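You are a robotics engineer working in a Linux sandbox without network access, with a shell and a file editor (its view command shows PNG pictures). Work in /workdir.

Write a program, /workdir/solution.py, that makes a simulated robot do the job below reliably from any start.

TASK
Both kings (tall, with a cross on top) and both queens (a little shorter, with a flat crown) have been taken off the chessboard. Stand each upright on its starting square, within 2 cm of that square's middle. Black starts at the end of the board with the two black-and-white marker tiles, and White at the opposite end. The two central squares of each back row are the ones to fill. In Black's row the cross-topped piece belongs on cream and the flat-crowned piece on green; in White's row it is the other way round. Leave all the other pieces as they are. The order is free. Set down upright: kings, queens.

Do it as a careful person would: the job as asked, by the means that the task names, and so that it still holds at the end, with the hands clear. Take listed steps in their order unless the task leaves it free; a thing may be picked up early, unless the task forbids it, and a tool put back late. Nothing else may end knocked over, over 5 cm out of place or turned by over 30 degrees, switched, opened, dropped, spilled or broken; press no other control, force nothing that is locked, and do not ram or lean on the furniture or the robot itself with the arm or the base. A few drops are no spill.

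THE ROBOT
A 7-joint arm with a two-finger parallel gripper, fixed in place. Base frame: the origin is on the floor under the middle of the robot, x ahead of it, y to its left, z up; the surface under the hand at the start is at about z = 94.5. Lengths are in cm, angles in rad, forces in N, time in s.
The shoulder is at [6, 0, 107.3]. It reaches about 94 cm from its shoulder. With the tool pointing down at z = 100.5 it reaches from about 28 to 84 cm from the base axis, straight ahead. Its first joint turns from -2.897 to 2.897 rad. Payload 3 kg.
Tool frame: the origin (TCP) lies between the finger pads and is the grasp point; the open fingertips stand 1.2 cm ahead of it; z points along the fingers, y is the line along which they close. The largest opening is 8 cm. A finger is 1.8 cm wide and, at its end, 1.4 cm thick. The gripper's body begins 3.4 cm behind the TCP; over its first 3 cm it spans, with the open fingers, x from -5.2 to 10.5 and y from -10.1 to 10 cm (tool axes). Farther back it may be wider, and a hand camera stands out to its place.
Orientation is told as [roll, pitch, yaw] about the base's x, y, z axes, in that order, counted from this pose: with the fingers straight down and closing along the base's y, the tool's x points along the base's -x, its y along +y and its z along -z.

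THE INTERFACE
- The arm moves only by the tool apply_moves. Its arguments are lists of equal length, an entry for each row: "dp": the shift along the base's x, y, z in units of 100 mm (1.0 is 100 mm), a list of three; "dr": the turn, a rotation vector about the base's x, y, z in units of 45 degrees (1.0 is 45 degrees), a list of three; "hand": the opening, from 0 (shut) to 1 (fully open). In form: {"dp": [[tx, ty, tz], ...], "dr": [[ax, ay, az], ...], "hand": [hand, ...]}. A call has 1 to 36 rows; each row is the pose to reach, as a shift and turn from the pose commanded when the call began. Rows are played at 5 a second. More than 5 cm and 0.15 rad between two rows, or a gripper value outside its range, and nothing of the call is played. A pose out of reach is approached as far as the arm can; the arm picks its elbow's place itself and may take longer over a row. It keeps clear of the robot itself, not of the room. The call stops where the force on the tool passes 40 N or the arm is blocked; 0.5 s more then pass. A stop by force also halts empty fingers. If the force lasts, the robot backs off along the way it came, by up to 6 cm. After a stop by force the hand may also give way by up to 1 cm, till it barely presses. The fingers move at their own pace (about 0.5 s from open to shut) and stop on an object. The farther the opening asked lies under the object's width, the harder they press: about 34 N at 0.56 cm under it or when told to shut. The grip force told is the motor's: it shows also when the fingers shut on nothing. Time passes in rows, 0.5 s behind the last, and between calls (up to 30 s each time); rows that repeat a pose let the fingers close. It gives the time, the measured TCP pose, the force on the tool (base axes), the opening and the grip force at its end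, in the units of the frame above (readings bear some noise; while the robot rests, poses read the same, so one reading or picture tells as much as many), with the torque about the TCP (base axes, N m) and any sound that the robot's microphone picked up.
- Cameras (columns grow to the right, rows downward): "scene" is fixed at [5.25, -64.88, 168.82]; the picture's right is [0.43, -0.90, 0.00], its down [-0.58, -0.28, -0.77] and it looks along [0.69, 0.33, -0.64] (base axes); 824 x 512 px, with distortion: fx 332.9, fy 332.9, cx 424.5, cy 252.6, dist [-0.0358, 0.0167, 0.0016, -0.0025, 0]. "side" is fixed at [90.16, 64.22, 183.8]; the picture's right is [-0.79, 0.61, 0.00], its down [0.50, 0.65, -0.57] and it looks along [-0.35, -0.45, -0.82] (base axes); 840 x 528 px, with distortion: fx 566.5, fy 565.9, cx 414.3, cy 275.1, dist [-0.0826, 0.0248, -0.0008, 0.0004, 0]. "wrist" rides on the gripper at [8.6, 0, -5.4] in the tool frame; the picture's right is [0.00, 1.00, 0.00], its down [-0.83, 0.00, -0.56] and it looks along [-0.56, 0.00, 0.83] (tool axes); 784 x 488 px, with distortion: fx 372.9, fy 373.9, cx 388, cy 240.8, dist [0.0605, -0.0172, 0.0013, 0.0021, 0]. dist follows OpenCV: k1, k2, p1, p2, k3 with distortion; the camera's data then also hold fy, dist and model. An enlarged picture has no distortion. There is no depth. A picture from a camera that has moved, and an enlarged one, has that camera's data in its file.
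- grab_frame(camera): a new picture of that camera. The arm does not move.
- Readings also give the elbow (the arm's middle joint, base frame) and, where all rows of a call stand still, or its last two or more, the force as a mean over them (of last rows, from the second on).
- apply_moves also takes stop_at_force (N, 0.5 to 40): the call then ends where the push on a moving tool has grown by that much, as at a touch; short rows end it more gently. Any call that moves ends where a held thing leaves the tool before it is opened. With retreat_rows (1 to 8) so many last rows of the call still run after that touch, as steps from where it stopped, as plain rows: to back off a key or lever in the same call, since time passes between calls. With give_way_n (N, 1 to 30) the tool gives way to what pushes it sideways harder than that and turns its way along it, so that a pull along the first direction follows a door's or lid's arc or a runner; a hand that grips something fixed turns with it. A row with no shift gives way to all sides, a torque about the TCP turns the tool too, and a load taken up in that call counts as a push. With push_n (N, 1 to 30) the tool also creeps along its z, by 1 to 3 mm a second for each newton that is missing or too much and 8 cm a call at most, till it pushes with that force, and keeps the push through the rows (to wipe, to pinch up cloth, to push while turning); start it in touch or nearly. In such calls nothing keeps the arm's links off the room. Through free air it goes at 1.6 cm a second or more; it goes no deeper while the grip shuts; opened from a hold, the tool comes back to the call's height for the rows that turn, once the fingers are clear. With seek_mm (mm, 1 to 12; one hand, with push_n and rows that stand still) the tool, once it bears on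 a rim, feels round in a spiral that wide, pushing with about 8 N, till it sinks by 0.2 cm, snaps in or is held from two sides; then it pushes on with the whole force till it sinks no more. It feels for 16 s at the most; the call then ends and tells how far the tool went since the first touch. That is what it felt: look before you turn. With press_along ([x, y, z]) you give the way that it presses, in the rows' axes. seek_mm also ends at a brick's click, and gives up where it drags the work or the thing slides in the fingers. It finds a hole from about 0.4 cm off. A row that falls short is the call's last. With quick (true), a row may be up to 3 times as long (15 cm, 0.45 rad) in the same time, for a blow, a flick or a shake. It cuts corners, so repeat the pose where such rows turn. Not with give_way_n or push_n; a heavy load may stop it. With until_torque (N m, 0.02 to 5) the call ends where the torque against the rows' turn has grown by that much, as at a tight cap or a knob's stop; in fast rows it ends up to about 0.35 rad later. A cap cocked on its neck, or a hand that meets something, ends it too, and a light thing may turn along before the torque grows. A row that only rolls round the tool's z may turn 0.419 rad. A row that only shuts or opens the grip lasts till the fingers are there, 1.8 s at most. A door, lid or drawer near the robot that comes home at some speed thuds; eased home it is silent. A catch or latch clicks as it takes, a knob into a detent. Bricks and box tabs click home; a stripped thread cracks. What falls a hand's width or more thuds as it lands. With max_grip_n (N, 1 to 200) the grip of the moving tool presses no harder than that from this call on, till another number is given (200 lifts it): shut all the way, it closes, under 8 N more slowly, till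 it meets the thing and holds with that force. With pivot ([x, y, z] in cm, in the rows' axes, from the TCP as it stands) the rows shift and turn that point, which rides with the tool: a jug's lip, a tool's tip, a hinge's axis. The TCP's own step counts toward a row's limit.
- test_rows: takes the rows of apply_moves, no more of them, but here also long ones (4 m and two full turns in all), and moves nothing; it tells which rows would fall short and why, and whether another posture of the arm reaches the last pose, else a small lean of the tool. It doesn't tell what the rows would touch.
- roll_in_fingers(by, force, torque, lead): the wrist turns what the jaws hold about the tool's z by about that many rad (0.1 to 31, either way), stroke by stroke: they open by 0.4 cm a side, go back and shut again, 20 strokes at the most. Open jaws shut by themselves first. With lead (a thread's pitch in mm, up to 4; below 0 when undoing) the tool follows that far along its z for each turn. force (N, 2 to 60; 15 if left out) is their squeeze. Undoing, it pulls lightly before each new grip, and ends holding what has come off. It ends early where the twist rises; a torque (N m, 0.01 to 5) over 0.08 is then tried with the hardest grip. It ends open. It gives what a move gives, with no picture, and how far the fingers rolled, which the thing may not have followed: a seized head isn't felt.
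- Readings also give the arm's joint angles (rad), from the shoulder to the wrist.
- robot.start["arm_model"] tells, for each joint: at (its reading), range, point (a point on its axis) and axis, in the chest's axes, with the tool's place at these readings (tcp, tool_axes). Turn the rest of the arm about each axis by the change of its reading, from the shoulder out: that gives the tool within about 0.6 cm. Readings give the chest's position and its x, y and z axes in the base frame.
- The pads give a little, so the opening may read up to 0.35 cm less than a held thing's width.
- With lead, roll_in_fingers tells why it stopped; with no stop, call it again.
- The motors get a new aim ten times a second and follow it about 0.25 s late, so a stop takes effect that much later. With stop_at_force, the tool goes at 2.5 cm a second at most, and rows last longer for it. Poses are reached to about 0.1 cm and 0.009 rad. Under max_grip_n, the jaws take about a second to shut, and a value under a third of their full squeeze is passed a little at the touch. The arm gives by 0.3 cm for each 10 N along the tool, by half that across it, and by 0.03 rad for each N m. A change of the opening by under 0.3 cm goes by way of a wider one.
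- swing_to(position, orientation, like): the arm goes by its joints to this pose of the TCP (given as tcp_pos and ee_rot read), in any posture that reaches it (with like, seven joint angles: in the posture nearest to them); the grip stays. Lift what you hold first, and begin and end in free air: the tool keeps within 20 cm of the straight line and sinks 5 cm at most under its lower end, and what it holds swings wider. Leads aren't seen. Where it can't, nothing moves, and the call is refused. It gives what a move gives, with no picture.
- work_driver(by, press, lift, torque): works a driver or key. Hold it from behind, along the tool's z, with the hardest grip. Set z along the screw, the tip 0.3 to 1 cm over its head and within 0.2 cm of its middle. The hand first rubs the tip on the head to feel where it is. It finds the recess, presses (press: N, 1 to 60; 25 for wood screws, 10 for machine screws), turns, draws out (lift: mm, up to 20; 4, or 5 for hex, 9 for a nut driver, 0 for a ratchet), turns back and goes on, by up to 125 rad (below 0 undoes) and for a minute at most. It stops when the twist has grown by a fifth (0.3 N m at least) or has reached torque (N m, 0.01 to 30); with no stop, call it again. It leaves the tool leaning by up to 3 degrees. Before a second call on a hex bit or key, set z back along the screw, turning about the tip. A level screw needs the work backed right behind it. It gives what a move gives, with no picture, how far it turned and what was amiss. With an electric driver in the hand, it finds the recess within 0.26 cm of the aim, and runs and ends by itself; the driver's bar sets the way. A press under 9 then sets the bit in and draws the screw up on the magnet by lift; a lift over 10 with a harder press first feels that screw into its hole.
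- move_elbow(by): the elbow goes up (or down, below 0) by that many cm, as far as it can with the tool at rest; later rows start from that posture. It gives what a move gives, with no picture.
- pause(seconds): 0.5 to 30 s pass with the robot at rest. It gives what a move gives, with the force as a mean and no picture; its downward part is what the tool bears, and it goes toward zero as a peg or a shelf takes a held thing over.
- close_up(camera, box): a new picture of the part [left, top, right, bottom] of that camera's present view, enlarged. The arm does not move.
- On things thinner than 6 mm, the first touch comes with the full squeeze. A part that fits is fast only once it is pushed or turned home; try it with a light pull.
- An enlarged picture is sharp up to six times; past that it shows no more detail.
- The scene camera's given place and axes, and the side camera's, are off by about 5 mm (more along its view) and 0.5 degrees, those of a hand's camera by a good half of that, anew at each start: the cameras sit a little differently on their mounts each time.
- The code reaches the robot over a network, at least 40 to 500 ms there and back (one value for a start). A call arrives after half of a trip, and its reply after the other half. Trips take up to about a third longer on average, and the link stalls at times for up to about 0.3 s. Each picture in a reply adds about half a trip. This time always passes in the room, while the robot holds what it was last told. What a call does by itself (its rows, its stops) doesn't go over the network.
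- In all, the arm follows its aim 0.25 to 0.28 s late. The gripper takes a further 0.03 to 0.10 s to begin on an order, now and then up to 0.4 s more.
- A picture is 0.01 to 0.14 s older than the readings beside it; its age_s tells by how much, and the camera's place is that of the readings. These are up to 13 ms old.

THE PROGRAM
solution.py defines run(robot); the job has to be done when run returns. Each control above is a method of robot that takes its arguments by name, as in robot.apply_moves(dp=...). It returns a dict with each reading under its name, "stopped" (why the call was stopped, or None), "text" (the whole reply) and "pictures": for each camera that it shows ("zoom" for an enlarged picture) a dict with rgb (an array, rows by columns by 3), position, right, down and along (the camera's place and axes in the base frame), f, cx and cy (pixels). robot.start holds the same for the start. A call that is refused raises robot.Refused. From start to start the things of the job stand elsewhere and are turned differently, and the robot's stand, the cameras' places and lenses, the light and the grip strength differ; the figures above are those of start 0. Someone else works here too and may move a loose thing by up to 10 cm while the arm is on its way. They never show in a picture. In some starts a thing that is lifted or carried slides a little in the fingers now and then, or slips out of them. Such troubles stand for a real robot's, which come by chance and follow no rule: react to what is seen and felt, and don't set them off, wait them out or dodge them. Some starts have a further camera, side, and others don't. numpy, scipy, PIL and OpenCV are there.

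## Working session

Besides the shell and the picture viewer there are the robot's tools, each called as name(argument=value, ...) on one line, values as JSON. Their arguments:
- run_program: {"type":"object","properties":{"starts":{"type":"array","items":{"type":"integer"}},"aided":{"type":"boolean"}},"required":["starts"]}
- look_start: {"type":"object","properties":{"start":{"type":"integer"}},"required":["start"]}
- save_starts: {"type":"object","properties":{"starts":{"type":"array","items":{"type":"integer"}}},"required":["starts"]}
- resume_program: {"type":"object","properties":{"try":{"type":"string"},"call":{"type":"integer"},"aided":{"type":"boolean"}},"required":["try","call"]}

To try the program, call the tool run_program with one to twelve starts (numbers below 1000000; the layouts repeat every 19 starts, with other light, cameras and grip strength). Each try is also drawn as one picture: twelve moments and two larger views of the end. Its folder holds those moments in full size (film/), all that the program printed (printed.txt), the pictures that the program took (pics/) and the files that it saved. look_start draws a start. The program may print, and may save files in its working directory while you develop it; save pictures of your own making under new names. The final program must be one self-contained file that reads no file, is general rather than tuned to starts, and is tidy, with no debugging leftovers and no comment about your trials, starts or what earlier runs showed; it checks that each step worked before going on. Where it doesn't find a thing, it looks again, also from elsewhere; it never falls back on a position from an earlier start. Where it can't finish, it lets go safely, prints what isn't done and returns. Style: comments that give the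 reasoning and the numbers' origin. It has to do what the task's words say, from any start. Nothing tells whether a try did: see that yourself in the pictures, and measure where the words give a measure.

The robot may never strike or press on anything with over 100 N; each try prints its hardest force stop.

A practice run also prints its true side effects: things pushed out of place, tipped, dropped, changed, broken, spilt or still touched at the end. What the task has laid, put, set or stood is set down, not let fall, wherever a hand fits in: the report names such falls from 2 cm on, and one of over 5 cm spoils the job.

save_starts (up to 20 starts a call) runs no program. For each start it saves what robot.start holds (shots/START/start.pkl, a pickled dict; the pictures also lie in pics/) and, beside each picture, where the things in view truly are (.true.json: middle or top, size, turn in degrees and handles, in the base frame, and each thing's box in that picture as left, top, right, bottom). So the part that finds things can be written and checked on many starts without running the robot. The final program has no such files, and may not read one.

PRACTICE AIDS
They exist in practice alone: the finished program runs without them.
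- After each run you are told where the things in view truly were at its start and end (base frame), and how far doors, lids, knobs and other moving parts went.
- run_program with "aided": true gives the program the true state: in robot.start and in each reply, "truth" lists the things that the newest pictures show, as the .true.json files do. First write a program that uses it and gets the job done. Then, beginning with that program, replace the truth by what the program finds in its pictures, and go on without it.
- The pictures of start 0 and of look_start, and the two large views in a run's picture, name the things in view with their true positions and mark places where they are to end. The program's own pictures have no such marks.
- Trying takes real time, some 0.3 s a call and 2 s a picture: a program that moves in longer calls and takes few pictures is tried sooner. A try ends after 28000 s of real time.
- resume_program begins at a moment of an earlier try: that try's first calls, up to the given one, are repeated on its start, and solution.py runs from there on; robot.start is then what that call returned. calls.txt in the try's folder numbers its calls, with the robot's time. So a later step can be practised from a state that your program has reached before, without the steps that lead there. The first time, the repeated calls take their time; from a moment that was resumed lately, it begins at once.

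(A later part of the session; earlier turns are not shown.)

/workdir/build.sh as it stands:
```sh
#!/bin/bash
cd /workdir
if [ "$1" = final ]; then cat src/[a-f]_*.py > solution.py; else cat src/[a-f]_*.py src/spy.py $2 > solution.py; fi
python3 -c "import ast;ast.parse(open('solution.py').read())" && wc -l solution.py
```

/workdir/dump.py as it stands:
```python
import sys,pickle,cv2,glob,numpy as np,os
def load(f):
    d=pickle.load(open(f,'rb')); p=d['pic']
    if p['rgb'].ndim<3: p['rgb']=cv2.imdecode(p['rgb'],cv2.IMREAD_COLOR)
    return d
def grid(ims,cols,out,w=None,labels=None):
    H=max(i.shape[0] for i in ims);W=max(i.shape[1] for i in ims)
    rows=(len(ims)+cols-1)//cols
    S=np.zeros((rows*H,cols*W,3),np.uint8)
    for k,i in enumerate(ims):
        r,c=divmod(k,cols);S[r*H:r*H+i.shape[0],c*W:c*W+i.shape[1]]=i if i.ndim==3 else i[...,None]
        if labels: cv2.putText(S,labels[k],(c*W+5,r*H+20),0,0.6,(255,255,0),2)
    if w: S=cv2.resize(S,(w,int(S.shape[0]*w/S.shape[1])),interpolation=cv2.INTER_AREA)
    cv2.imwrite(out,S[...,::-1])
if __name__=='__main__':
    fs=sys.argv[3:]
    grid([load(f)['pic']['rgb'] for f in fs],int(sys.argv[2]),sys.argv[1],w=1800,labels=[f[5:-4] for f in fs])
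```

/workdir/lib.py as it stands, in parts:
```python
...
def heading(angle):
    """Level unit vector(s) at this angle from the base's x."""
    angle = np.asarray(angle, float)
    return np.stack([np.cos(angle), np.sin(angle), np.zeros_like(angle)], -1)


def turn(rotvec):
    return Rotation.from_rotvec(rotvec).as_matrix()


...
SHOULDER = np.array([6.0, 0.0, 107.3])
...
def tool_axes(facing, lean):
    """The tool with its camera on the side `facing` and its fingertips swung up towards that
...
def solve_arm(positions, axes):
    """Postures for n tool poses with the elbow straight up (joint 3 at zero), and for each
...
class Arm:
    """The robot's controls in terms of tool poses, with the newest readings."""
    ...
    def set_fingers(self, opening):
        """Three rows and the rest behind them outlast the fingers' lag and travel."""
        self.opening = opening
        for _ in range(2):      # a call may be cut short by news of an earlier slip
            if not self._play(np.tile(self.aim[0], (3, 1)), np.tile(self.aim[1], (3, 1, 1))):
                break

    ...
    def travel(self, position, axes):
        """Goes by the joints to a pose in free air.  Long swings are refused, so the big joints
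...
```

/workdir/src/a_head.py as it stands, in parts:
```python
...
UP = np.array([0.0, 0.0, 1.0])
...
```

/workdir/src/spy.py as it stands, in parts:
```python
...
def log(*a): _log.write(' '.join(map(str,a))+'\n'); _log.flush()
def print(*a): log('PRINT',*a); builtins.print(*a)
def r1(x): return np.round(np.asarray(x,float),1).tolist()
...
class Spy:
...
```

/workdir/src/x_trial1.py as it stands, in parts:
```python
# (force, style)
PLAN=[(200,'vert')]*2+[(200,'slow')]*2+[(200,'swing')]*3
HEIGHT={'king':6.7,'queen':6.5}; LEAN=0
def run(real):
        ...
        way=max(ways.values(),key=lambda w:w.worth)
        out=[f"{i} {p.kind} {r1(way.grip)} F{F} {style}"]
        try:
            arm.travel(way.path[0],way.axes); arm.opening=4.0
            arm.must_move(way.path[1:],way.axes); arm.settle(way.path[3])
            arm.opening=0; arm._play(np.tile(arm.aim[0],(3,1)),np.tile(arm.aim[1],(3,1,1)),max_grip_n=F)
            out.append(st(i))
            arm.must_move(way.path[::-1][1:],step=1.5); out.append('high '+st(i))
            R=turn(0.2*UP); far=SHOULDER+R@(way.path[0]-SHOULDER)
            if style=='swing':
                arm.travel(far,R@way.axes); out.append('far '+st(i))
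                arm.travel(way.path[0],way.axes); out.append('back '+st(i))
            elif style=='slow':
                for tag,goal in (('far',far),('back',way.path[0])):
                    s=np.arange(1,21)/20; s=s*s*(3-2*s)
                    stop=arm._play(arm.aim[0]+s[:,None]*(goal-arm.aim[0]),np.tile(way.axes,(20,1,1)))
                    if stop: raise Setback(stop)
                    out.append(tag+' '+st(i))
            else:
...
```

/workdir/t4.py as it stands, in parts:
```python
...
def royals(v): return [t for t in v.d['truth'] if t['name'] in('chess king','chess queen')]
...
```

run_program(starts=[1], aided=true)

```text
start 1: the program ran to its end; ended at 88 s after 65 calls; force stops 0; side effects: white king tipped; black queen tipped; picture: runs/019_start1/film.png
truly, at the start (base frame, cm): chess king middle [96.2, -7.1, 99.3], turned 94.0 degrees; square e8 top [55.6, 52.8, 98.1], turned 1.0 degrees; chess queen middle [79.3, -0.8, 98.8], turned 68.0 degrees; square d8 top [51.7, 52.7, 98.1], turned 1.0 degrees; chess king middle [68.4, 1.8, 99.3], turned 110.0 degrees; square e1 top [56.1, 25.3, 98.1], turned 1.0 degrees; chess queen middle [32.9, -6.2, 98.8], turned 88.0 degrees; square d1 top [52.2, 25.2, 98.1], turned 1.0 degrees; chess knight middle [44.1, 25.2, 101.9], turned 150.0 degrees; chess rook middle [40.4, 25.0, 101.7], turned -118.0 degrees; chess bishop middle [48.4, 25.2, 102.0], turned -179.0 degrees; chess pawn middle [40.3, 29.1, 101.1], turned -74.0 degrees; chess pawn middle [44.4, 29.0, 101.1], turned -176.0 degrees; chess pawn middle [48.2, 29.1, 101.1], turned -2.0 degrees; chess bishop middle [60.0, 25.4, 102.0], turned 81.0 degrees; chess pawn middle [60.1, 29.3, 101.1], turned -169.0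 degrees
truly, at the end (base frame, cm): chess king middle [96.2, -7.1, 99.3], turned 94.0 degrees; square e8 top [55.6, 52.8, 98.1], turned 1.0 degrees; chess queen middle [68.8, -3.7, 95.9], turned -10.0 degrees; square d8 top [51.7, 52.7, 98.1], turned 1.0 degrees; chess king middle [68.0, 8.7, 95.7], turned -155.0 degrees; square e1 top [56.1, 25.3, 98.1], turned 1.0 degrees; chess queen middle [32.9, -6.2, 98.8], turned 88.0 degrees; square d1 top [52.2, 25.2, 98.1], turned 1.0 degrees; chess rook middle [67.7, 25.5, 101.7], turned -70.0 degrees; chess bishop middle [60.0, 25.4, 102.0], turned 81.0 degrees; chess pawn middle [67.8, 29.4, 101.1], turned -135.0 degrees; top drawer middle [49.2, -13.6, 80.8], slid to 0.0 (shut 0.0, open 30.0); chess pawn middle [63.8, 29.3, 101.1], turned 90.0 degrees; chess pawn middle [60.1, 29.3, 101.1], turned -169.0 degrees; chess bishop middle [48.4, 25.2, 102.0], turned -179.0 degrees; chess knight middle [44.1, 25.2, 101.9], turned 150.0 degrees
truly, parts that move: clock start key slides from 0 (shut) to 2 (open) mm: -0 at the start, -0 to -0 on the way, -0 at the end; clock lever turns from -4 (shut) to 4 (open) degrees: -3.5 at the start, -3.5 to -3.5 on the way, -3.5 at the end; clock reset key slides from 0 (shut) to 2 (open) mm: -0 at the start, -0 to -0 on the way, -0 at the end; top drawer slides from 0 (shut) to 300 (open) mm: 0 at the start, 0 to 0 on the way, 0 at the end
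```

```bash
cd /workdir && grep -h -E "PROBE|left the" runs/019_start1/log.txt | cut -c7-130
```

```text
queen lean 0 h 5.6 dx 0 w 1.02 now dx 0.11 h 5.66 tilt 0
queen lean 0 h 5.6 dx 0.15 w 1.02 now dx 0.24 h 5.67 tilt 0
queen lean 0 h 5.6 dx 0.3 w 0.98 now dx 0.30 h 5.57 tilt 0
queen lean 0 h 5.6 dx 0.45 w 0.99 now dx 0.46 h 5.54 tilt 0
queen lean 0 h 5.6 dx 0.6 w 1.01 now dx 0.62 h 5.53 tilt 1
queen lean 0 h 5.6 dx 0.75 w 0.99 now dx 0.74 h 5.62 tilt 1
queen lean 0 h 5.6 dx -0.2 w 1.03 now dx -0.29 h 5.53 tilt 1
queen lean 0 h 5.6 dx -0.4 w 1.03 now dx -0.41 h 5.62 tilt 1
queen lean 0 h 5.6 dx -0.6 w 0.97 now dx -0.63 h 5.54 tilt 1
queen lean 0 h 5.8 dx 0 w 1.01 now dx 0.03 h 5.83 tilt 0
queen lean 0 h 6.0 dx 0 w 0.99 now dx 0.00 h 6.06 tilt 2
queen lean 0 h 6.2 dx 0 w 1.0 now dx -0.02 h 5.97 tilt 2
queen lean 0 h 6.4 dx 0 w 1.01 now dx 0.05 h 5.98 tilt 2
queen lean 0 h 6.6 dx 0 w 1.03 now dx 0.04 h 6.03 tilt 2
queen lean 0 h 6.8 dx 0 w 1.02 now dx 0.02 h 6.04 tilt 2
queen lean 0 h 7.0 dx 0 w 1.03 now dx 0.08 h 6.00 tilt 2
```

```bash
cd /workdir && cut -c1-250 runs/019_start1/log.txt | tail -14; ls runs/019_start1 runs/019_start1/film; tail -8 runs/019_start1/calls.txt
```

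```text
PROBE queen lean 0 h 5.6 dx 0.6 w 1.01 now dx 0.62 h 5.53 tilt 1
PROBE queen lean 0 h 5.6 dx 0.75 w 0.99 now dx 0.74 h 5.62 tilt 1
PROBE queen lean 0 h 5.6 dx -0.2 w 1.03 now dx -0.29 h 5.53 tilt 1
PROBE queen lean 0 h 5.6 dx -0.4 w 1.03 now dx -0.41 h 5.62 tilt 1
PROBE queen lean 0 h 5.6 dx -0.6 w 0.97 now dx -0.63 h 5.54 tilt 1
PROBE queen lean 0 h 5.8 dx 0 w 1.01 now dx 0.03 h 5.83 tilt 0
PROBE queen lean 0 h 6.0 dx 0 w 0.99 now dx 0.00 h 6.06 tilt 2
PROBE queen lean 0 h 6.2 dx 0 w 1.0 now dx -0.02 h 5.97 tilt 2
PROBE queen lean 0 h 6.4 dx 0 w 1.01 now dx 0.05 h 5.98 tilt 2
PROBE queen lean 0 h 6.6 dx 0 w 1.03 now dx 0.04 h 6.03 tilt 2
PROBE queen lean 0 h 6.8 dx 0 w 1.02 now dx 0.02 h 6.04 tilt 2
PROBE queen lean 0 h 7.0 dx 0 w 1.03 now dx 0.08 h 6.00 tilt 2
   MOVED 61 apply_moves 79.7 chess king [68.4, 1.8, 99.3] -> [68.0, 8.7, 95.7] tilt 95 tcp [68.41, 1.81, 116.55] [68.38, 1.77, 106.58]
   MOVED 62 swing_to 81.6 chess queen [68.1, 2.3, 101.7] -> [68.8, -3.7, 95.9] tilt 94 tcp [68.38, 1.77, 106.58] [67.99, 8.73, 116.49]
runs/019_start1:
calls.txt
film
film.png
log.txt
pics
printed.txt
solution.py

runs/019_start1/film:
00_0s.png
01_7s.png
02_19s.png
03_24s.png
04_36s.png
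05_42s.png
06_53s.png
07_58s.png
08_69s.png
09_74s.png
10_85s.png
11_88s.png
58 73.8 s apply_moves
59 76.1 s apply_moves
60 78.1 s swing_to
61 79.7 s apply_moves
62 81.6 s swing_to
63 83.2 s apply_moves
64 85.1 s swing_to
65 87.5 s apply_moves
```

View /workdir/runs/019_start1/film.png

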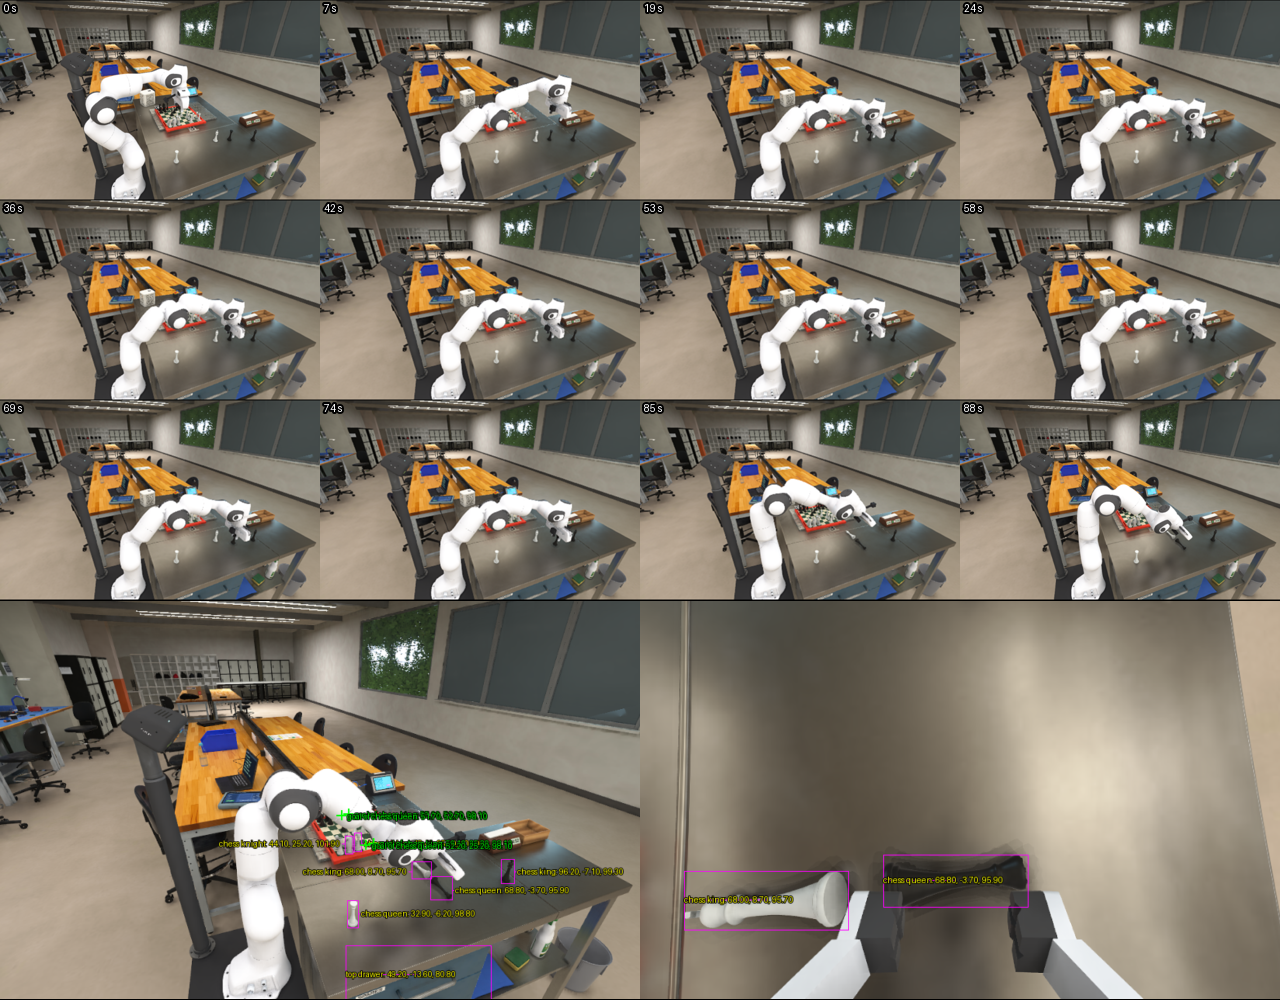

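```bash
cd /workdir && cat > src/x_look.py <<'EOF'
def run(real):
    robot=Spy(real); arm=Arm(robot)
    def show(tag):
        t=robot.royals()[1]; log(tag,arm.position,'w',arm.width,'rel',r1((t['centre']-arm.position)@arm.axes),'tilt',t['tilt'],robot.last['wrist_force'])
        p=robot.close_up(camera='wrist',box=[238,238,538,488])['pictures']['zoom']['rgb']; cv2.imwrite(f'z_{tag}.png',p[...,::-1])
    show('a'); arm.set_fingers(0); show('b'); arm.set_fingers(3.5); show('c'); arm.set_fingers(6); show('d')
EOF
./build.sh dev src/x_look.py; sed -n 36,59p runs/019_start1/calls.txt | tr '\n' ';'
```

```text
1351 solution.py
36 46.6 s apply_moves;37 47.4 s apply_moves;38 48.8 s apply_moves;39 50.4 s apply_moves;40 51.2 s apply_moves;41 52.6 s apply_moves;42 54.0 s apply_moves;43 55.0 s apply_moves;44 56.4 s apply_moves;45 57.8 s apply_moves;46 58.8 s apply_moves;47 60.2 s apply_moves;48 61.6 s apply_moves;49 62.6 s apply_moves;50 63.4 s apply_moves;51 64.8 s apply_moves;52 66.2 s apply_moves;53 67.2 s apply_moves;54 68.6 s apply_moves;55 70.0 s apply_moves;56 71.0 s apply_moves;57 72.4 s apply_moves;58 73.8 s apply_moves;59 76.1 s apply_moves;
```

resume_program(try="019_start1", call=58, aided=true)

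```text
start 1: the program ran to its end; ended at 78 s after 7 calls; force stops 0; side effects: none; picture: runs/020_start1/film.png
truly, at the start (base frame, cm): chess king middle [96.2, -7.1, 99.3], turned 94.0 degrees; square e8 top [55.6, 52.8, 98.1], turned 1.0 degrees; chess queen middle [79.3, -0.8, 98.8], turned 68.0 degrees; square d8 top [51.7, 52.7, 98.1], turned 1.0 degrees; chess king middle [68.4, 1.8, 99.3], turned 110.0 degrees; square e1 top [56.1, 25.3, 98.1], turned 1.0 degrees; chess queen middle [32.9, -6.2, 98.8], turned 88.0 degrees; square d1 top [52.2, 25.2, 98.1], turned 1.0 degrees; chess knight middle [44.1, 25.2, 101.9], turned 150.0 degrees; chess rook middle [40.4, 25.0, 101.7], turned -118.0 degrees; chess bishop middle [48.4, 25.2, 102.0], turned -179.0 degrees; chess pawn middle [40.3, 29.1, 101.1], turned -74.0 degrees; chess pawn middle [44.4, 29.0, 101.1], turned -176.0 degrees; chess pawn middle [48.2, 29.1, 101.1], turned -2.0 degrees; chess bishop middle [60.0, 25.4, 102.0], turned 81.0 degrees; chess pawn middle [60.1, 29.3, 101.1], turned -169.0 degrees
truly, at the end (base frame, cm): chess king middle [96.2, -7.1, 99.3], turned 94.0 degrees; square e8 top [55.6, 52.8, 98.1], turned 1.0 degrees; chess queen middle [79.2, -6.1, 98.8], turned 77.0 degrees; square d8 top [51.7, 52.7, 98.1], turned 1.0 degrees; chess king middle [68.4, 1.8, 99.3], turned 110.0 degrees; square e1 top [56.1, 25.3, 98.1], turned 1.0 degrees; chess queen middle [32.9, -6.2, 98.8], turned 88.0 degrees; square d1 top [52.2, 25.2, 98.1], turned 1.0 degrees; chess rook middle [67.7, 25.5, 101.7], turned -70.0 degrees; clock start key middle [111.9, 8.0, 97.9], slid to -0.0 (shut 0.0, open 0.2); chess bishop middle [60.0, 25.4, 102.0], turned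 81.0 degrees; top drawer middle [49.2, -13.6, 80.8], slid to 0.0 (shut 0.0, open 30.0); chess pawn middle [67.8, 29.4, 101.1], turned -135.0 degrees; clock reset key middle [114.1, 8.0, 97.9], slid to -0.0 (shut 0.0, open 0.2); chess pawn middle [63.8, 29.3, 101.1], turned 90.0 degrees; chess clock middle [113.0, 11.5, 97.1], turned 0.0 degrees
truly, parts that move: clock start key slides from 0 (shut) to 2 (open) mm: -0 at the start, -0 to -0 on the way, -0 at the end; clock lever turns from -4 (shut) to 4 (open) degrees: -3.5 at the start, -3.5 to -3.5 on the way, -3.5 at the end; clock reset key slides from 0 (shut) to 2 (open) mm: -0 at the start, -0 to -0 on the way, -0 at the end; top drawer slides from 0 (shut) to 300 (open) mm: 0 at the start, 0 to 0 on the way, 0 at the end
```

```bash
cd /workdir && cat runs/020_start1/log.txt | cut -c1-200; python3 -c "
import cv2,numpy as np
im=[cv2.resize(cv2.imread(f'runs/020_start1/z_{t}.png'),(560,467)) for t in 'abcd']
cv2.imwrite('v/stick.png',np.vstack([np.hstack(im[:2]),np.hstack(im[2:])]))"
```

```text
a [ 78.97  -6.11 101.53] w 3.49 rel [0.2, -0.1, 2.7] tilt 0 [-0.4, 0.8, -0.4]
b [ 78.97  -6.11 101.52] w 1.47 rel [0.2, 0.0, 2.7] tilt 0 [-0.5, 0.4, 0.9]
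c [ 78.97  -6.11 101.52] w 3.46 rel [0.2, 0.0, 2.7] tilt 0 [0.3, -0.3, 0.7]
d [ 78.97  -6.11 101.52] w 6.0 rel [0.2, 0.0, 2.7] tilt 0 [0.5, 0.0, -1.0]
```

View /workdir/v/stick.png

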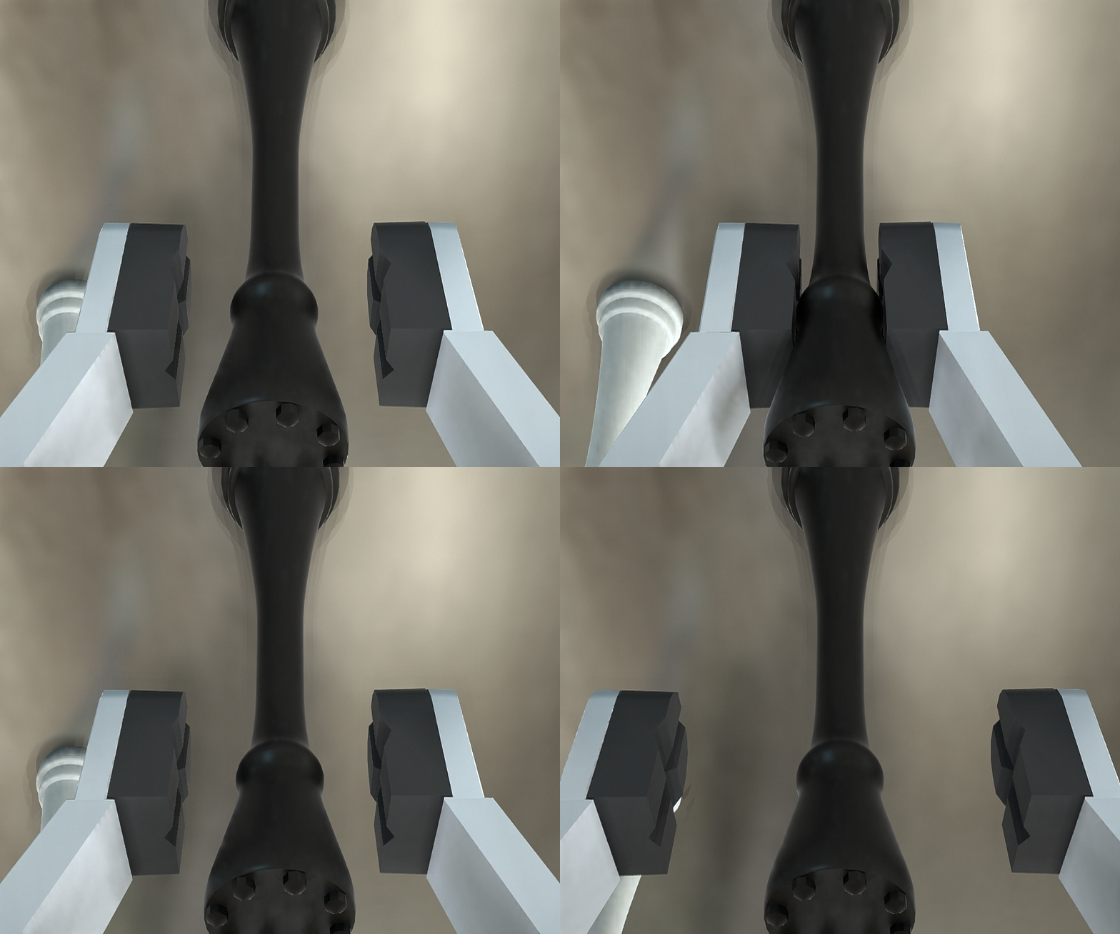

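```bash
cd /workdir && sed -e "s/^PLAN=.*/PLAN=[(200,'swing')]*5/" -e "s/^HEIGHT=.*/HEIGHT={'king':6.7,'queen':6.8}; LEAN=10/" src/x_trial1.py > src/x_trial.py && ./build.sh dev src/x_trial.py
```

```text
1399 solution.py
```

run_program(starts=[20], aided=true)

```text
start 20: the program ran to its end; ended at 348 s after 145 calls; force stops 0; side effects: white king tipped; picture: runs/021_start20/film.png
truly, at the start (base frame, cm): chess king middle [96.2, -7.1, 99.3], turned 94.0 degrees; square e8 top [55.6, 52.8, 98.1], turned 1.0 degrees; chess queen middle [79.3, -0.8, 98.8], turned 68.0 degrees; square d8 top [51.7, 52.7, 98.1], turned 1.0 degrees; chess king middle [68.4, 1.8, 99.3], turned 110.0 degrees; square e1 top [56.1, 25.3, 98.1], turned 1.0 degrees; chess queen middle [32.9, -6.2, 98.8], turned 88.0 degrees; square d1 top [52.2, 25.2, 98.1], turned 1.0 degrees; chess knight middle [44.1, 25.2, 101.9], turned 150.0 degrees; chess pawn middle [40.3, 29.1, 101.1], turned -74.0 degrees; chess pawn middle [44.4, 29.0, 101.1], turned -176.0 degrees; chess rook middle [40.4, 25.0, 101.7], turned -118.0 degrees; chess pawn middle [48.2, 29.1, 101.1], turned -2.0 degrees; chess bishop middle [48.4, 25.2, 102.0], turned -179.0 degrees; chess pawn middle [48.0, 41.0, 101.1], turned -27.0 degrees; chess pawn middle [52.1, 37.1, 101.1], turned -26.0 degrees
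truly, at the end (base frame, cm): chess king middle [96.2, -7.1, 99.3], turned 94.0 degrees; chess queen middle [79.3, -1.1, 98.8], turned 69.0 degrees; square d8 top [51.7, 52.7, 98.1], turned 1.0 degrees; chess king middle [73.5, 5.8, 95.7], turned 125.0 degrees; square e1 top [56.1, 25.3, 98.1], turned 1.0 degrees; chess queen middle [34.5, -4.9, 98.8], turned 79.0 degrees; square d1 top [52.2, 25.2, 98.1], turned 1.0 degrees; chess rook middle [40.4, 25.0, 101.7], turned -118.0 degrees; chess knight middle [44.1, 25.2, 101.9], turned 150.0 degrees; chess bishop middle [48.4, 25.2, 102.0], turned -179.0 degrees; chess pawn middle [40.3, 29.1, 101.1], turned -74.0 degrees; chess pawn middle [44.4, 29.0, 101.1], turned -176.0 degrees; chess pawn middle [48.2, 29.1, 101.1], turned -2.0 degrees; top drawer middle [49.2, -13.6, 80.8], slid to 0.0 (shut 0.0, open 30.0); chess bishop middle [60.0, 25.4, 102.0], turned 81.0 degrees; chess pawn middle [60.1, 29.3, 101.1], turned -169.0 degrees
truly, parts that move: clock start key slides from 0 (shut) to 2 (open) mm: -0 at the start, -0 to -0 on the way, -0 at the end; clock lever turns from -4 (shut) to 4 (open) degrees: -3.5 at the start, -3.5 to -3.5 on the way, -3.5 at the end; clock reset key slides from 0 (shut) to 2 (open) mm: -0 at the start, -0 to -0 on the way, -0 at the end; top drawer slides from 0 (shut) to 300 (open) mm: 0 at the start, 0 to 0 on the way, 0 at the end; middle drawer slides from 0 (shut) to 300 (open) mm: 0 at the start, 0 to 0 on the way, 0 at the end
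```

```bash
cd /workdir && grep -h -E "TRIAL|left the" runs/021_start20/log.txt | cut -c1-200
```

```text
TRIAL 1 queen [6.8, 10.0] F200 swing | w1.37 -0.5,0.0,2.4 t0 | high w1.36 -0.5,-0.0,2.4 t0 | far w1.37 -0.6,-0.0,2.4 t0 | back w1.36 -0.5,-0.0,2.4 t0 | touch w1.36 -0.5,0.0,2.4 t0
TRIAL 2 king [6.7, 10.0] F200 swing | w1.52 -0.3,0.0,1.7 t0 | high w1.52 -0.3,-0.0,1.8 t0 | far w1.52 -0.2,-0.0,1.8 t0 | back w1.52 -0.3,0.0,1.8 t0 | touch w1.52 -0.3,-0.0,1.7 t0
     ! 30 apply_moves 77.0 [32.97, -6.02, 104.05] w 0.01 ['stopped in row 9: the held thing left the tool; the commanded pose is now the measured one']
TRIAL 3 queen [6.8, 10.0] F200 swing | w1.33 -0.4,0.1,2.4 t0 | high w1.33 -0.4,-0.0,2.4 t0 | far w1.33 -0.4,0.0,2.4 t0 | back w1.33 -0.3,-0.0,2.4 t0 | SETBACK | LOST moved [0.1, 0.4, 4.3] tilt 0
TRIAL 1 queen [6.8, 10.0] F200 swing | w1.44 -0.4,-0.0,2.6 t1 | high w1.43 -0.4,-0.0,2.5 t0 | far w1.43 -0.4,-0.0,2.5 t0 | back w1.43 -0.4,0.0,2.5 t0 | touch w1.4 -0.4,0.1,2.5 t0
TRIAL 2 king [6.7, 10.0] F200 swing | w1.54 -0.4,0.0,1.8 t1 | high w1.54 -0.4,0.0,1.9 t1 | far w1.54 -0.4,-0.1,1.9 t1 | back w1.54 -0.7,0.0,1.9 t2 | touch w1.54 -0.6,-0.0,1.9 t2
     ! 63 apply_moves 153.5 [34.14, -5.08, 116.19] w 0.01 ['heard: thud', 'stopped in row 1: the held thing left the tool; the commanded pose is now the measured one']
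TRIAL 3 queen [6.8, 10.0] F200 swing | w1.35 -0.4,0.0,2.4 t0 | high w1.35 -0.4,0.1,2.4 t0 | far w1.35 -0.4,-0.0,2.5 t1 | back w1.47 -1.8,-0.1,3.6 t13 | SETBACK | LOST moved [1.7, 1.1, 4.3] tilt 0
TRIAL 1 queen [6.8, 10.0] F200 swing | w1.41 -0.4,0.1,2.5 t0 | high w1.41 -0.4,0.0,2.5 t0 | far w1.41 -0.4,-0.0,2.6 t0 | back w1.41 -0.4,0.0,2.5 t0 | touch w1.4 -0.3,-0.0,2.5 t0
     ! 85 apply_moves 206.7 [68.44, 1.94, 104.03] w 0.0 ['stopped in row 9: the held thing left the tool; the commanded pose is now the measured one']
TRIAL 2 king [6.7, 10.0] F200 swing | w1.52 -0.4,0.1,1.8 t1 | high w1.52 -0.4,0.1,1.9 t1 | far w1.52 -0.3,0.0,1.8 t1 | back w1.52 -0.4,-0.0,1.9 t1 | SETBACK | LOST moved [5.0, 4.0, 1.2] tilt 95
TRIAL 3 queen [6.8, 10.0] F200 swing | w1.36 -0.4,0.0,2.4 t0 | high w1.36 -0.4,0.0,2.4 t0 | far w1.36 -0.4,-0.0,2.4 t0 | back w1.36 -0.4,0.0,2.4 t0 | touch w1.36 -0.3,0.0,2.4 t0
TRIAL 1 queen [6.8, 10.0] F200 swing | w1.44 -0.4,-0.0,2.5 t0 | high w1.43 -0.4,0.0,2.5 t0 | far w1.43 -0.4,0.1,2.5 t0 | back w1.43 -0.4,0.0,2.5 t0 | touch w1.43 -0.4,-0.0,2.5 t0
     ! 120 apply_moves 288.3 [34.66, -4.85, 103.11] w 0.0 ['stopped in row 7: the held thing left the tool; the commanded pose is now the measured one']
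TRIAL 3 queen [6.8, 10.0] F200 swing | w1.4 -0.4,0.0,2.5 t0 | high w1.4 -0.4,0.0,2.5 t0 | far w1.4 -0.4,-0.0,2.5 t1 | back w1.39 -0.4,-0.0,2.5 t0 | touch w0.0 -1.6,-0.1,3.8 t16 | LOST moved [-0.2, -0.
TRIAL 1 queen [6.8, 10.0] F200 swing | w1.34 -0.4,0.1,2.5 t1 | high w1.34 -0.5,0.0,2.4 t1 | far w1.34 -0.4,0.0,2.4 t1 | back w1.34 -0.5,0.0,2.4 t1 | touch w1.33 -0.4,0.0,2.5 t1
TRIAL 3 queen [6.8, 10.0] F200 swing | w1.42 -0.5,0.0,2.5 t0 | high w1.44 -1.0,-0.0,2.6 t5 | far w1.44 -1.0,-0.0,2.6 t5 | back w1.44 -1.1,-0.1,2.7 t5 | touch w1.44 -1.0,0.0,2.6 t5
```

```bash
cd /workdir && cat t13.py layouts.py dev.py | head -120
```

```text
from layouts import *
ROWS='xxx..x.x xxx..xxx .....xx. ...xx... ..x..... ...x.... xx..xxxx xxx..xxx'.split()
EMPTY=frozenset((f,r) for r in range(8) for f in range(8) if ROWS[r][f]=='.')
def setup(n):
    T,sq,b=layout(n); b.empty=EMPTY
    P=[t for t in T if t['name'] in('chess king','chess queen')]
    names=[('black','king'),('black','queen'),('white','king'),('white','queen')]
    assert [t['name'][6:] for t in P]==[k for c,k in names]
    return b,[Piece(c,k,np.array([*t['centre'][:2],94.5])) for (c,k),t in zip(names,P)]
class Flat:
    edges=None
    def sample(s,im,p): return np.zeros(p.shape[:-1]+(2,)),np.ones(p.shape[:-1],bool)
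if __name__=='__main__':
  for n in map(int,sys.argv[1:]):
    b,pieces=setup(n); stands=[p.foot for p in pieces]; t0=time.time(); out=[]
    tg={p:Ways(replace(p,foot=b.home(p)),b) for p in pieces}
    for it in range(9):
        todo=[p for p in pieces if np.linalg.norm(p.foot-b.home(p))>1]
        if not todo: break
        src={p:Ways(p,b) for p in todo}
        p=choose_order(src,tg,pieces,b)[0]; others=[o for o in pieces if o is not p]
        plan=choose_transfer(p,src[p].best(others),tg[p].best(others),others,b,free_spots(p,others,b,stands,[Flat()]))
        if not plan: out.append('NO PLAN '+p.name); break
        t,take,put=plan
        out.append(f"{p.colour[0]}{p.kind[0].upper()} {reach(p.foot):.0f}>{reach(t):.0f}{'' if t[2]>96 else 's'} h{take.grip[0]} l{take.grip[1]:.0f} {take.worth:.1f}/{put.worth:.1f}")
        p.foot=t
    print(n,f'{time.time()-t0:.0f}s',' | '.join(out))
from dev import *
import json,pickle
def truth(n):
    T={}
    for f in glob.glob(f'shots/{n}/pics/*.true.json'):
        d=json.load(open(f)); d=d if isinstance(d,list) else d.get('things',d)
        for t in d: T[t['name'],tuple(t.get('centre',t.get('top',[])))]=t
    return list(T.values())
def layout(n):
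    T=truth(n)
    sq={t['name'][7:]:np.array(t['top']) for t in T if t['name'].startswith('square')}
    mid=np.mean(list(sq.values()),0);d=sq['d8']+sq['e8']-sq['d1']-sq['e1']
    board=Board(mid,np.arctan2(d[1],d[0])-np.pi/2)
    return T,sq,board
if __name__=='__main__':
  occ=set()
  for run in RUNS[:6]:
    b=true_board(run); o=set()
    for f in glob.glob(run+'/s0*_board.pkl'):
        for t in load(f)['truth']:
            if t['name'].startswith('chess') and 'centre' in t and t['name'] not in('chess king','chess queen') and 'board' not in t['name']:
                l=b.to_board(np.array(t['centre']))[:2]/SQUARE+3.5; o.add(tuple(np.rint(l).astype(int).tolist()))
    print(run,len(o),sorted(o))
  for n in range(19):
    T,sq,b=layout(n)
    P=[t for t in T if t['name'] in('chess king','chess queen')]
    print(n,len(sq),np.round(b.middle,1),round(np.degrees(b.yaw)),[(t['name'][6],*np.round([reach(np.array(t['centre'])),np.degrees(bearing(np.array(t['centre'])))]).astype(int).tolist()) for t in P], sorted({t['name'] for t in T if not t['name'].startswith(('square','chess'))}))
import glob,types,time,os,sys
import numpy as np
src=''.join(open(f).read() for f in sorted(glob.glob('/workdir/src/[a-f]_*.py')))
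open('/workdir/lib.py','w').write(src)
from lib import *
from dump import load,grid
np.set_printoptions(precision=2,suppress=True,linewidth=170)
def view(f):
    d=load(f); v=View(d['pic'],types.SimpleNamespace(position=d['position'],axes=d['axes'],width=d['width'])); v.d=d; v.name=f; return v
def views(run,tag): return [view(f) for f in sorted(glob.glob(f'{run}/s*_{tag}.pkl'))]
def true_board(run):
    sq={}
    for f in sorted(glob.glob(f'{run}/s0*_board.pkl')): sq.update({t['name'][7:]:np.array(t['top']) for t in load(f)['truth'] if t['name'].startswith('square')})
    mid=np.mean(list(sq.values()),0);d=sq['d8']+sq['e8']-sq['d1']-sq['e1']
    return Board(mid,np.arctan2(d[1],d[0])-np.pi/2)
def rgb(log): return np.clip(np.exp(log)-12,0,255).astype(np.uint8)
RUNS=[r for r in sorted(glob.glob('runs/00[89]_*')+glob.glob('runs/011_*')) if glob.glob(r+'/s010_board.pkl')]
```

```bash
cd /workdir && python3 dev.py && (python3 t13.py 0 1 2 3 4 5 6 7 8 9 > /tmp/a.txt & python3 t13.py 10 11 12 13 14 15 16 17 18 > /tmp/b.txt; wait); cat /tmp/a.txt /tmp/b.txt; python3 - <<'EOF'
from dev import *
for z in (101.2,103,104.8,108,112,116.8):
    out=[]
    for lean in (0,10,20,30):
        r=np.arange(20,96,0.5); pos=SHOULDER+r[:,None]*heading(0.0); pos[:,2]=z
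        j,f=solve_arm(pos,np.repeat(tool_axes(0.0,np.radians(lean))[None],len(r),0))
        out.append((r[f].min(),r[f].max(),r[f&(j[:,3]>0.8)].max()))
    print(z,out)
EOF
```

```text
0 8s wQ 48>60 h7.2 l0 1.6/1.5 | wK 38>63 h6.7 l0 1.6/1.5 | bK 59>78 h6.7 l-10 1.5/0.1 | bQ 80>75 h7.2 l20 1.4/1.1
1 10s wQ 28>53 h7.2 l10 1.5/1.4 | wK 62>56 h6.7 l0 1.6/1.5 | bK 90>64s h6.7 l40 1.1/1.2 | bK 64>72 h6.7 l0 1.6/0.6 | bQ 73>70 h7.2 l0 1.6/1.5
2 8s wQ 58>43 h7.2 l0 1.6/1.5 | wK 57>46 h6.7 l0 1.6/1.5 | bQ 87>64s h7.2 l30 1.3/1.2 | bQ 64>58 h7.2 l0 1.6/1.5 | bK 94>64s h6.7 l60 0.7/0.9 | bK 64>61 h6.7 l0 1.6/0.5
3 7s wQ 33>45 h7.2 l0 1.6/1.5 | bK 70>65 h6.7 l0 1.6/0.6 | wK 60>49 h6.7 l0 1.6/1.5 | bQ 64>62 h7.2 l0 1.6/1.5
4 8s wQ 33>64 h7.2 l0 1.6/1.5 | bK 84>77 h6.7 l-20 1.2/0.1 | wK 38>68 h6.7 l0 1.6/1.5 | bQ 88>68s h7.2 l30 1.2/1.3 | bQ 68>73 h7.2 l10 1.5/1.4
5 7s wQ 37>62 h7.2 l0 1.6/1.5 | wK 41>66 h6.7 l0 1.6/1.5 | bK 82>77 h6.7 l20 1.3/-0.1 | bQ 83>74 h7.2 l20 1.3/1.1
6 11s wQ 49>53 h7.2 l0 1.6/1.5 | bK 80>68s h6.7 l-20 1.4/1.4 | bK 68>67 h6.7 l0 1.6/0.5 | wK 77>57 h6.7 l10 1.5/1.4 | bQ 86>68s h7.2 l25 1.3/1.3 | bQ 68>64 h7.2 l0 1.6/1.5
7 12s wQ 25>64s h7.2 l-20 1.4/1.4 | wK 35>55 h6.7 l0 1.6/1.5 | wQ 64>52 h7.2 l0 1.6/1.5 | bK 91>68s h6.7 l40 1.1/1.1 | bK 68>72 h6.7 l0 1.6/0.6 | bQ 69>69 h7.2 l0 1.6/1.5
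8 9s wQ 52>53 h7.2 l0 1.6/1.5 | wK 70>57 h6.7 l0 1.6/1.5 | bK 82>70 h6.7 l20 1.3/-0.0 | bQ 89>64s h7.2 l35 1.2/1.2 | bQ 64>66 h7.2 l0 1.6/1.5
9 11s wQ 53>46 h7.2 l0 1.5/1.5 | bQ 47>61 h7.2 l0 1.6/1.5 | wK 50>50 h6.7 l0 1.6/1.5 | bK 86>68s h6.7 l25 1.3/1.3 | bK 68>63 h6.7 l0 1.6/0.5
10 9s wQ 43>47 h7.2 l0 1.6/1.5 | wK 56>50 h6.7 l0 1.6/1.5 | bK 69>64 h6.7 l0 1.6/0.5 | bQ 73>61 h7.2 l0 1.6/1.5
11 9s wQ 48>67 h7.2 l0 1.6/1.5 | bK 72>83 h6.7 l25 0.4/-0.2 | bQ 76>79 h7.2 l20 1.4/1.1 | wK 78>68s h6.7 l-10 1.5/1.5 | wK 68>71 h6.7 l0 1.6/1.5
12 8s wQ 32>53 h7.2 l0 1.6/1.5 | wK 52>57 h6.7 l0 1.6/1.5 | bK 86>68s h6.7 l25 1.3/1.3 | bK 68>73 h6.7 l0 1.6/0.6 | bQ 69>70 h7.2 l0 1.6/1.5
13 6s wK 69>74 h6.7 l10 1.5/1.4 | wQ 46>71 h7.2 l0 1.6/1.5 | bK 92>68s h6.7 l50 1.0/1.1 | bK 68>87 h7.2 l40 0.5/-1.1 | bQ 48>84 h7.2 l30 1.3/0.6
14 8s wQ 36>48 h7.2 l0 1.6/1.5 | wK 63>52 h6.7 l0 1.6/1.5 | bK 76>65 h6.7 l-10 1.5/0.2 | bQ 85>64s h7.2 l25 1.3/1.3 | bQ 64>62 h7.2 l0 1.6/1.5
15 7s bK 71>69 h6.7 l0 1.6/0.6 | bQ 67>73 h7.2 l0 1.5/1.4 | wQ 88>79 h7.2 l30 1.1/0.7 | wK 70>75 h6.7 l10 1.5/1.3
16 9s wQ 43>42 h7.2 l0 1.6/1.5 | wK 56>46 h6.7 l0 1.6/1.5 | bK 62>60 h6.7 l0 1.6/0.6 | bQ 74>58 h7.2 l10 1.5/1.4
17 10s wQ 44>51 h7.2 l0 1.6/1.5 | wK 52>55 h6.7 l0 1.6/1.5 | bQ 80>65 h7.2 l20 1.3/1.1 | bK 84>68s h6.7 l-20 1.4/1.4 | bK 68>68 h6.7 l0 1.6/0.3
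18 8s wQ 36>63 h7.2 l0 1.6/1.5 | wK 64>66 h6.7 l0 1.6/1.5 | bK 85>82 h6.7 l-20 1.3/0.0 | bQ 90>68s h7.2 l35 1.2/1.2 | bQ 68>79 h7.2 l20 1.4/1.1
101.2 [(np.float64(31.0), np.float64(79.0), np.float64(78.0)), (np.float64(35.5), np.float64(83.0), np.float64(82.0)), (np.float64(40.0), np.float64(86.5), np.float64(85.5)), (np.float64(43.5), np.float64(89.5), np.float64(88.5))]
103 [(np.float64(29.5), np.float64(78.5), np.float64(77.5)), (np.float64(34.5), np.float64(82.5), np.float64(81.5)), (np.float64(39.0), np.float64(86.0), np.float64(85.0)), (np.float64(43.0), np.float64(89.0), np.float64(88.0))]
104.8 [(np.float64(28.0), np.float64(78.0), np.float64(77.0)), (np.float64(33.0), np.float64(82.0), np.float64(81.0)), (np.float64(38.0), np.float64(85.5), np.float64(84.5)), (np.float64(42.0), np.float64(89.0), np.float64(88.0))]
108 [(np.float64(26.0), np.float64(77.5), np.float64(76.0)), (np.float64(30.0), np.float64(81.5), np.float64(80.0)), (np.float64(35.5), np.float64(85.0), np.float64(84.0)), (np.float64(40.5), np.float64(88.5), np.float64(87.0))]
112 [(np.float64(26.0), np.float64(76.0), np.float64(75.0)), (np.float64(29.5), np.float64(80.0), np.float64(79.0)), (np.float64(32.5), np.float64(84.0), np.float64(83.0)), (np.float64(37.5), np.float64(87.5), np.float64(86.5))]
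116.8 [(np.float64(25.5), np.float64(74.0), np.float64(73.0)), (np.float64(29.5), np.float64(78.0), np.float64(77.0)), (np.float64(32.5), np.float64(82.0), np.float64(81.0)), (np.float64(35.5), np.float64(86.0), np.float64(85.0))]
```

```bash
cd /workdir && python3 - <<'EOF'
s=open('src/x_trial1.py').read()
s=s.replace("PLAN=[(200,'vert')]*2+[(200,'slow')]*2+[(200,'swing')]*3","PLAN=[(200,'swing')]*10").replace("'queen':6.5}","'queen':6.8}")
s=s.replace("R=turn(0.2*UP); far=SHOULDER+R@(way.path[0]-SHOULDER)","R=turn(0.7*UP); far=SHOULDER+R@(way.path[0]-SHOULDER)*[0.75,0.75,1]")
s=s.replace("arm.travel(far,R@way.axes)","arm.travel(far,way.axes)")
open('src/x_trial.py','w').write(s)
EOF
./build.sh dev src/x_trial.py
```

```text
1399 solution.py
```

run_program(starts=[20], aided=true)

```text
start 20: the program ran to its end; ended at 312 s after 117 calls; force stops 0; side effects: black queen tipped; black queen was dropped, not set down; chess queen was let fall 12 cm into its place; picture: runs/022_start20/film.png
truly, at the start (base frame, cm): chess king middle [96.2, -7.1, 99.3], turned 94.0 degrees; square e8 top [55.6, 52.8, 98.1], turned 1.0 degrees; chess queen middle [79.3, -0.8, 98.8], turned 68.0 degrees; square d8 top [51.7, 52.7, 98.1], turned 1.0 degrees; chess king middle [68.4, 1.8, 99.3], turned 110.0 degrees; square e1 top [56.1, 25.3, 98.1], turned 1.0 degrees; chess queen middle [32.9, -6.2, 98.8], turned 88.0 degrees; square d1 top [52.2, 25.2, 98.1], turned 1.0 degrees; chess knight middle [44.1, 25.2, 101.9], turned 150.0 degrees; chess pawn middle [40.3, 29.1, 101.1], turned -74.0 degrees; chess pawn middle [44.4, 29.0, 101.1], turned -176.0 degrees; chess rook middle [40.4, 25.0, 101.7], turned -118.0 degrees; chess pawn middle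 [48.2, 29.1, 101.1], turned -2.0 degrees; chess bishop middle [48.4, 25.2, 102.0], turned -179.0 degrees; chess pawn middle [48.0, 41.0, 101.1], turned -27.0 degrees; chess pawn middle [52.1, 37.1, 101.1], turned -26.0 degrees
truly, at the end (base frame, cm): chess king middle [96.2, -7.1, 99.3], turned 94.0 degrees; chess queen middle [75.1, 6.1, 95.9], turned 28.0 degrees; square d8 top [51.7, 52.7, 98.1], turned 1.0 degrees; chess king middle [68.4, 2.3, 99.3], turned 111.0 degrees; square e1 top [56.1, 25.3, 98.1], turned 1.0 degrees; chess queen middle [32.9, -6.2, 98.8], turned 88.0 degrees; square d1 top [52.2, 25.2, 98.1], turned 1.0 degrees; chess rook middle [67.7, 25.5, 101.7], turned -70.0 degrees; chess bishop middle [60.0, 25.4, 102.0], turned 81.0 degrees; chess pawn middle [67.8, 29.4, 101.1], turned -135.0 degrees; chess pawn middle [63.8, 29.3, 101.1], turned 90.0 degrees; chess pawn middle [60.1, 29.3, 101.1], turned -169.0 degrees; chess bishop middle [48.4, 25.2, 102.0], turned -179.0 degrees; chess knight middle [60.0, 33.3, 101.9], turned 60.0 degrees; chess knight middle [44.1, 25.2, 101.9], turned 150.0 degrees; chess pawn middle [48.2, 29.1, 101.1], turned -2.0 degrees
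truly, parts that move: clock start key slides from 0 (shut) to 2 (open) mm: -0 at the start, -0 to -0 on the way, -0 at the end; clock lever turns from -4 (shut) to 4 (open) degrees: -3.5 at the start, -3.5 to -3.5 on the way, -3.5 at the end; clock reset key slides from 0 (shut) to 2 (open) mm: -0 at the start, -0 to -0 on the way, -0 at the end; top drawer slides from 0 (shut) to 300 (open) mm: 0 at the start, 0 to 0 on the way, 0 at the end
```

```bash
cd /workdir && grep -h -E "TRIAL|left the" runs/022_start20/log.txt | cut -c7-200; sed -n 6,14p runs/022_start20/calls.txt
```

```text
1 queen [6.8, 0.0] F200 swing | w1.37 -0.0,-0.1,2.5 t0 | high w1.34 0.0,0.2,2.3 t5 | far w1.34 0.1,0.2,2.3 t5 | back w1.34 0.1,0.3,2.3 t5 | touch w1.34 0.1,0.3,2.2 t7
2 king [6.7, 0.0] F200 swing | w1.54 -0.1,0.0,1.8 t0 | high w1.54 -0.1,0.0,1.9 t0 | far w1.54 -0.0,-0.0,1.8 t0 | back w1.54 -0.1,0.1,1.8 t0 | touch w1.54 -0.1,-0.0,1.8 t0
2 king [6.7, 0.0] F200 swing | w1.55 -0.1,-0.0,1.8 t0 | high w1.55 -0.0,-0.0,1.9 t0 | far w1.55 -0.1,0.0,1.8 t1 | back w1.55 -0.1,0.1,1.8 t1 | touch w1.55 -0.0,0.1,1.8 t1
2 king [6.7, 0.0] F200 swing | w1.53 0.0,0.1,1.8 t0 | high w1.53 -0.0,-0.0,1.8 t0 | far w1.53 0.0,0.1,1.9 t1 | back w1.53 -0.0,0.0,1.8 t1 | touch w1.53 0.0,0.0,1.8 t1
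2 king [6.7, 0.0] F200 swing | w1.53 -0.1,-0.0,1.8 t1 | high w1.53 -0.1,0.0,1.9 t1 | far w1.53 -0.2,-0.1,1.9 t1 | back w1.53 -0.1,-0.0,1.9 t1 | touch w1.53 -0.1,-0.0,1.8 t0
2 king [6.7, 0.0] F200 swing | w1.53 -0.1,0.0,1.8 t1 | high w1.53 0.0,-0.0,1.8 t1 | far w1.53 -0.0,-0.0,1.8 t1 | back w1.53 -0.0,0.0,1.8 t1 | touch w1.53 -0.0,-0.0,1.8 t1
2 king [6.7, 0.0] F200 swing | w1.56 0.1,-0.0,1.8 t1 | high w1.56 0.1,-0.0,1.8 t1 | far w1.56 0.1,-0.1,1.8 t1 | back w1.56 0.1,0.0,1.9 t2 | touch w1.56 0.1,-0.1,1.8 t1
2 king [6.7, 0.0] F200 swing | w1.54 0.0,-0.0,1.8 t0 | high w1.54 0.0,0.0,1.9 t0 | far w1.54 0.0,0.1,1.9 t0 | back w1.54 0.0,0.0,1.9 t0 | touch w1.54 0.0,0.0,1.8 t0
2 king [6.7, 0.0] F200 swing | w1.57 0.1,-0.0,1.8 t1 | high w1.56 0.0,-0.1,1.8 t1 | far w1.56 0.0,0.0,1.8 t1 | back w1.56 0.1,-0.0,1.8 t1 | touch w1.56 0.0,-0.1,1.8 t1
2 king [6.7, 0.0] F200 swing | w1.55 0.0,0.0,1.8 t1 | high w1.57 -0.0,0.0,1.8 t1 | far w1.57 -0.1,-0.0,1.8 t1 | back w1.57 -0.0,-0.0,1.8 t1 | touch w1.57 -0.0,0.1,1.8 t1
2 king [6.7, 0.0] F200 swing | w1.57 -0.0,-0.0,1.8 t0 | high w1.56 0.0,0.0,1.8 t0 | far w1.56 -0.0,-0.0,1.9 t0 | back w1.56 -0.0,0.0,1.8 t2 | touch w1.56 -0.0,0.0,1.8 t2
6 11.0 s apply_moves
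7 14.0 s apply_moves
8 15.7 s swing_to
9 17.5 s swing_to
10 20.0 s swing_to
11 21.8 s swing_to
12 28.3 s apply_moves
13 32.3 s apply_moves
14 33.7 s apply_moves
```

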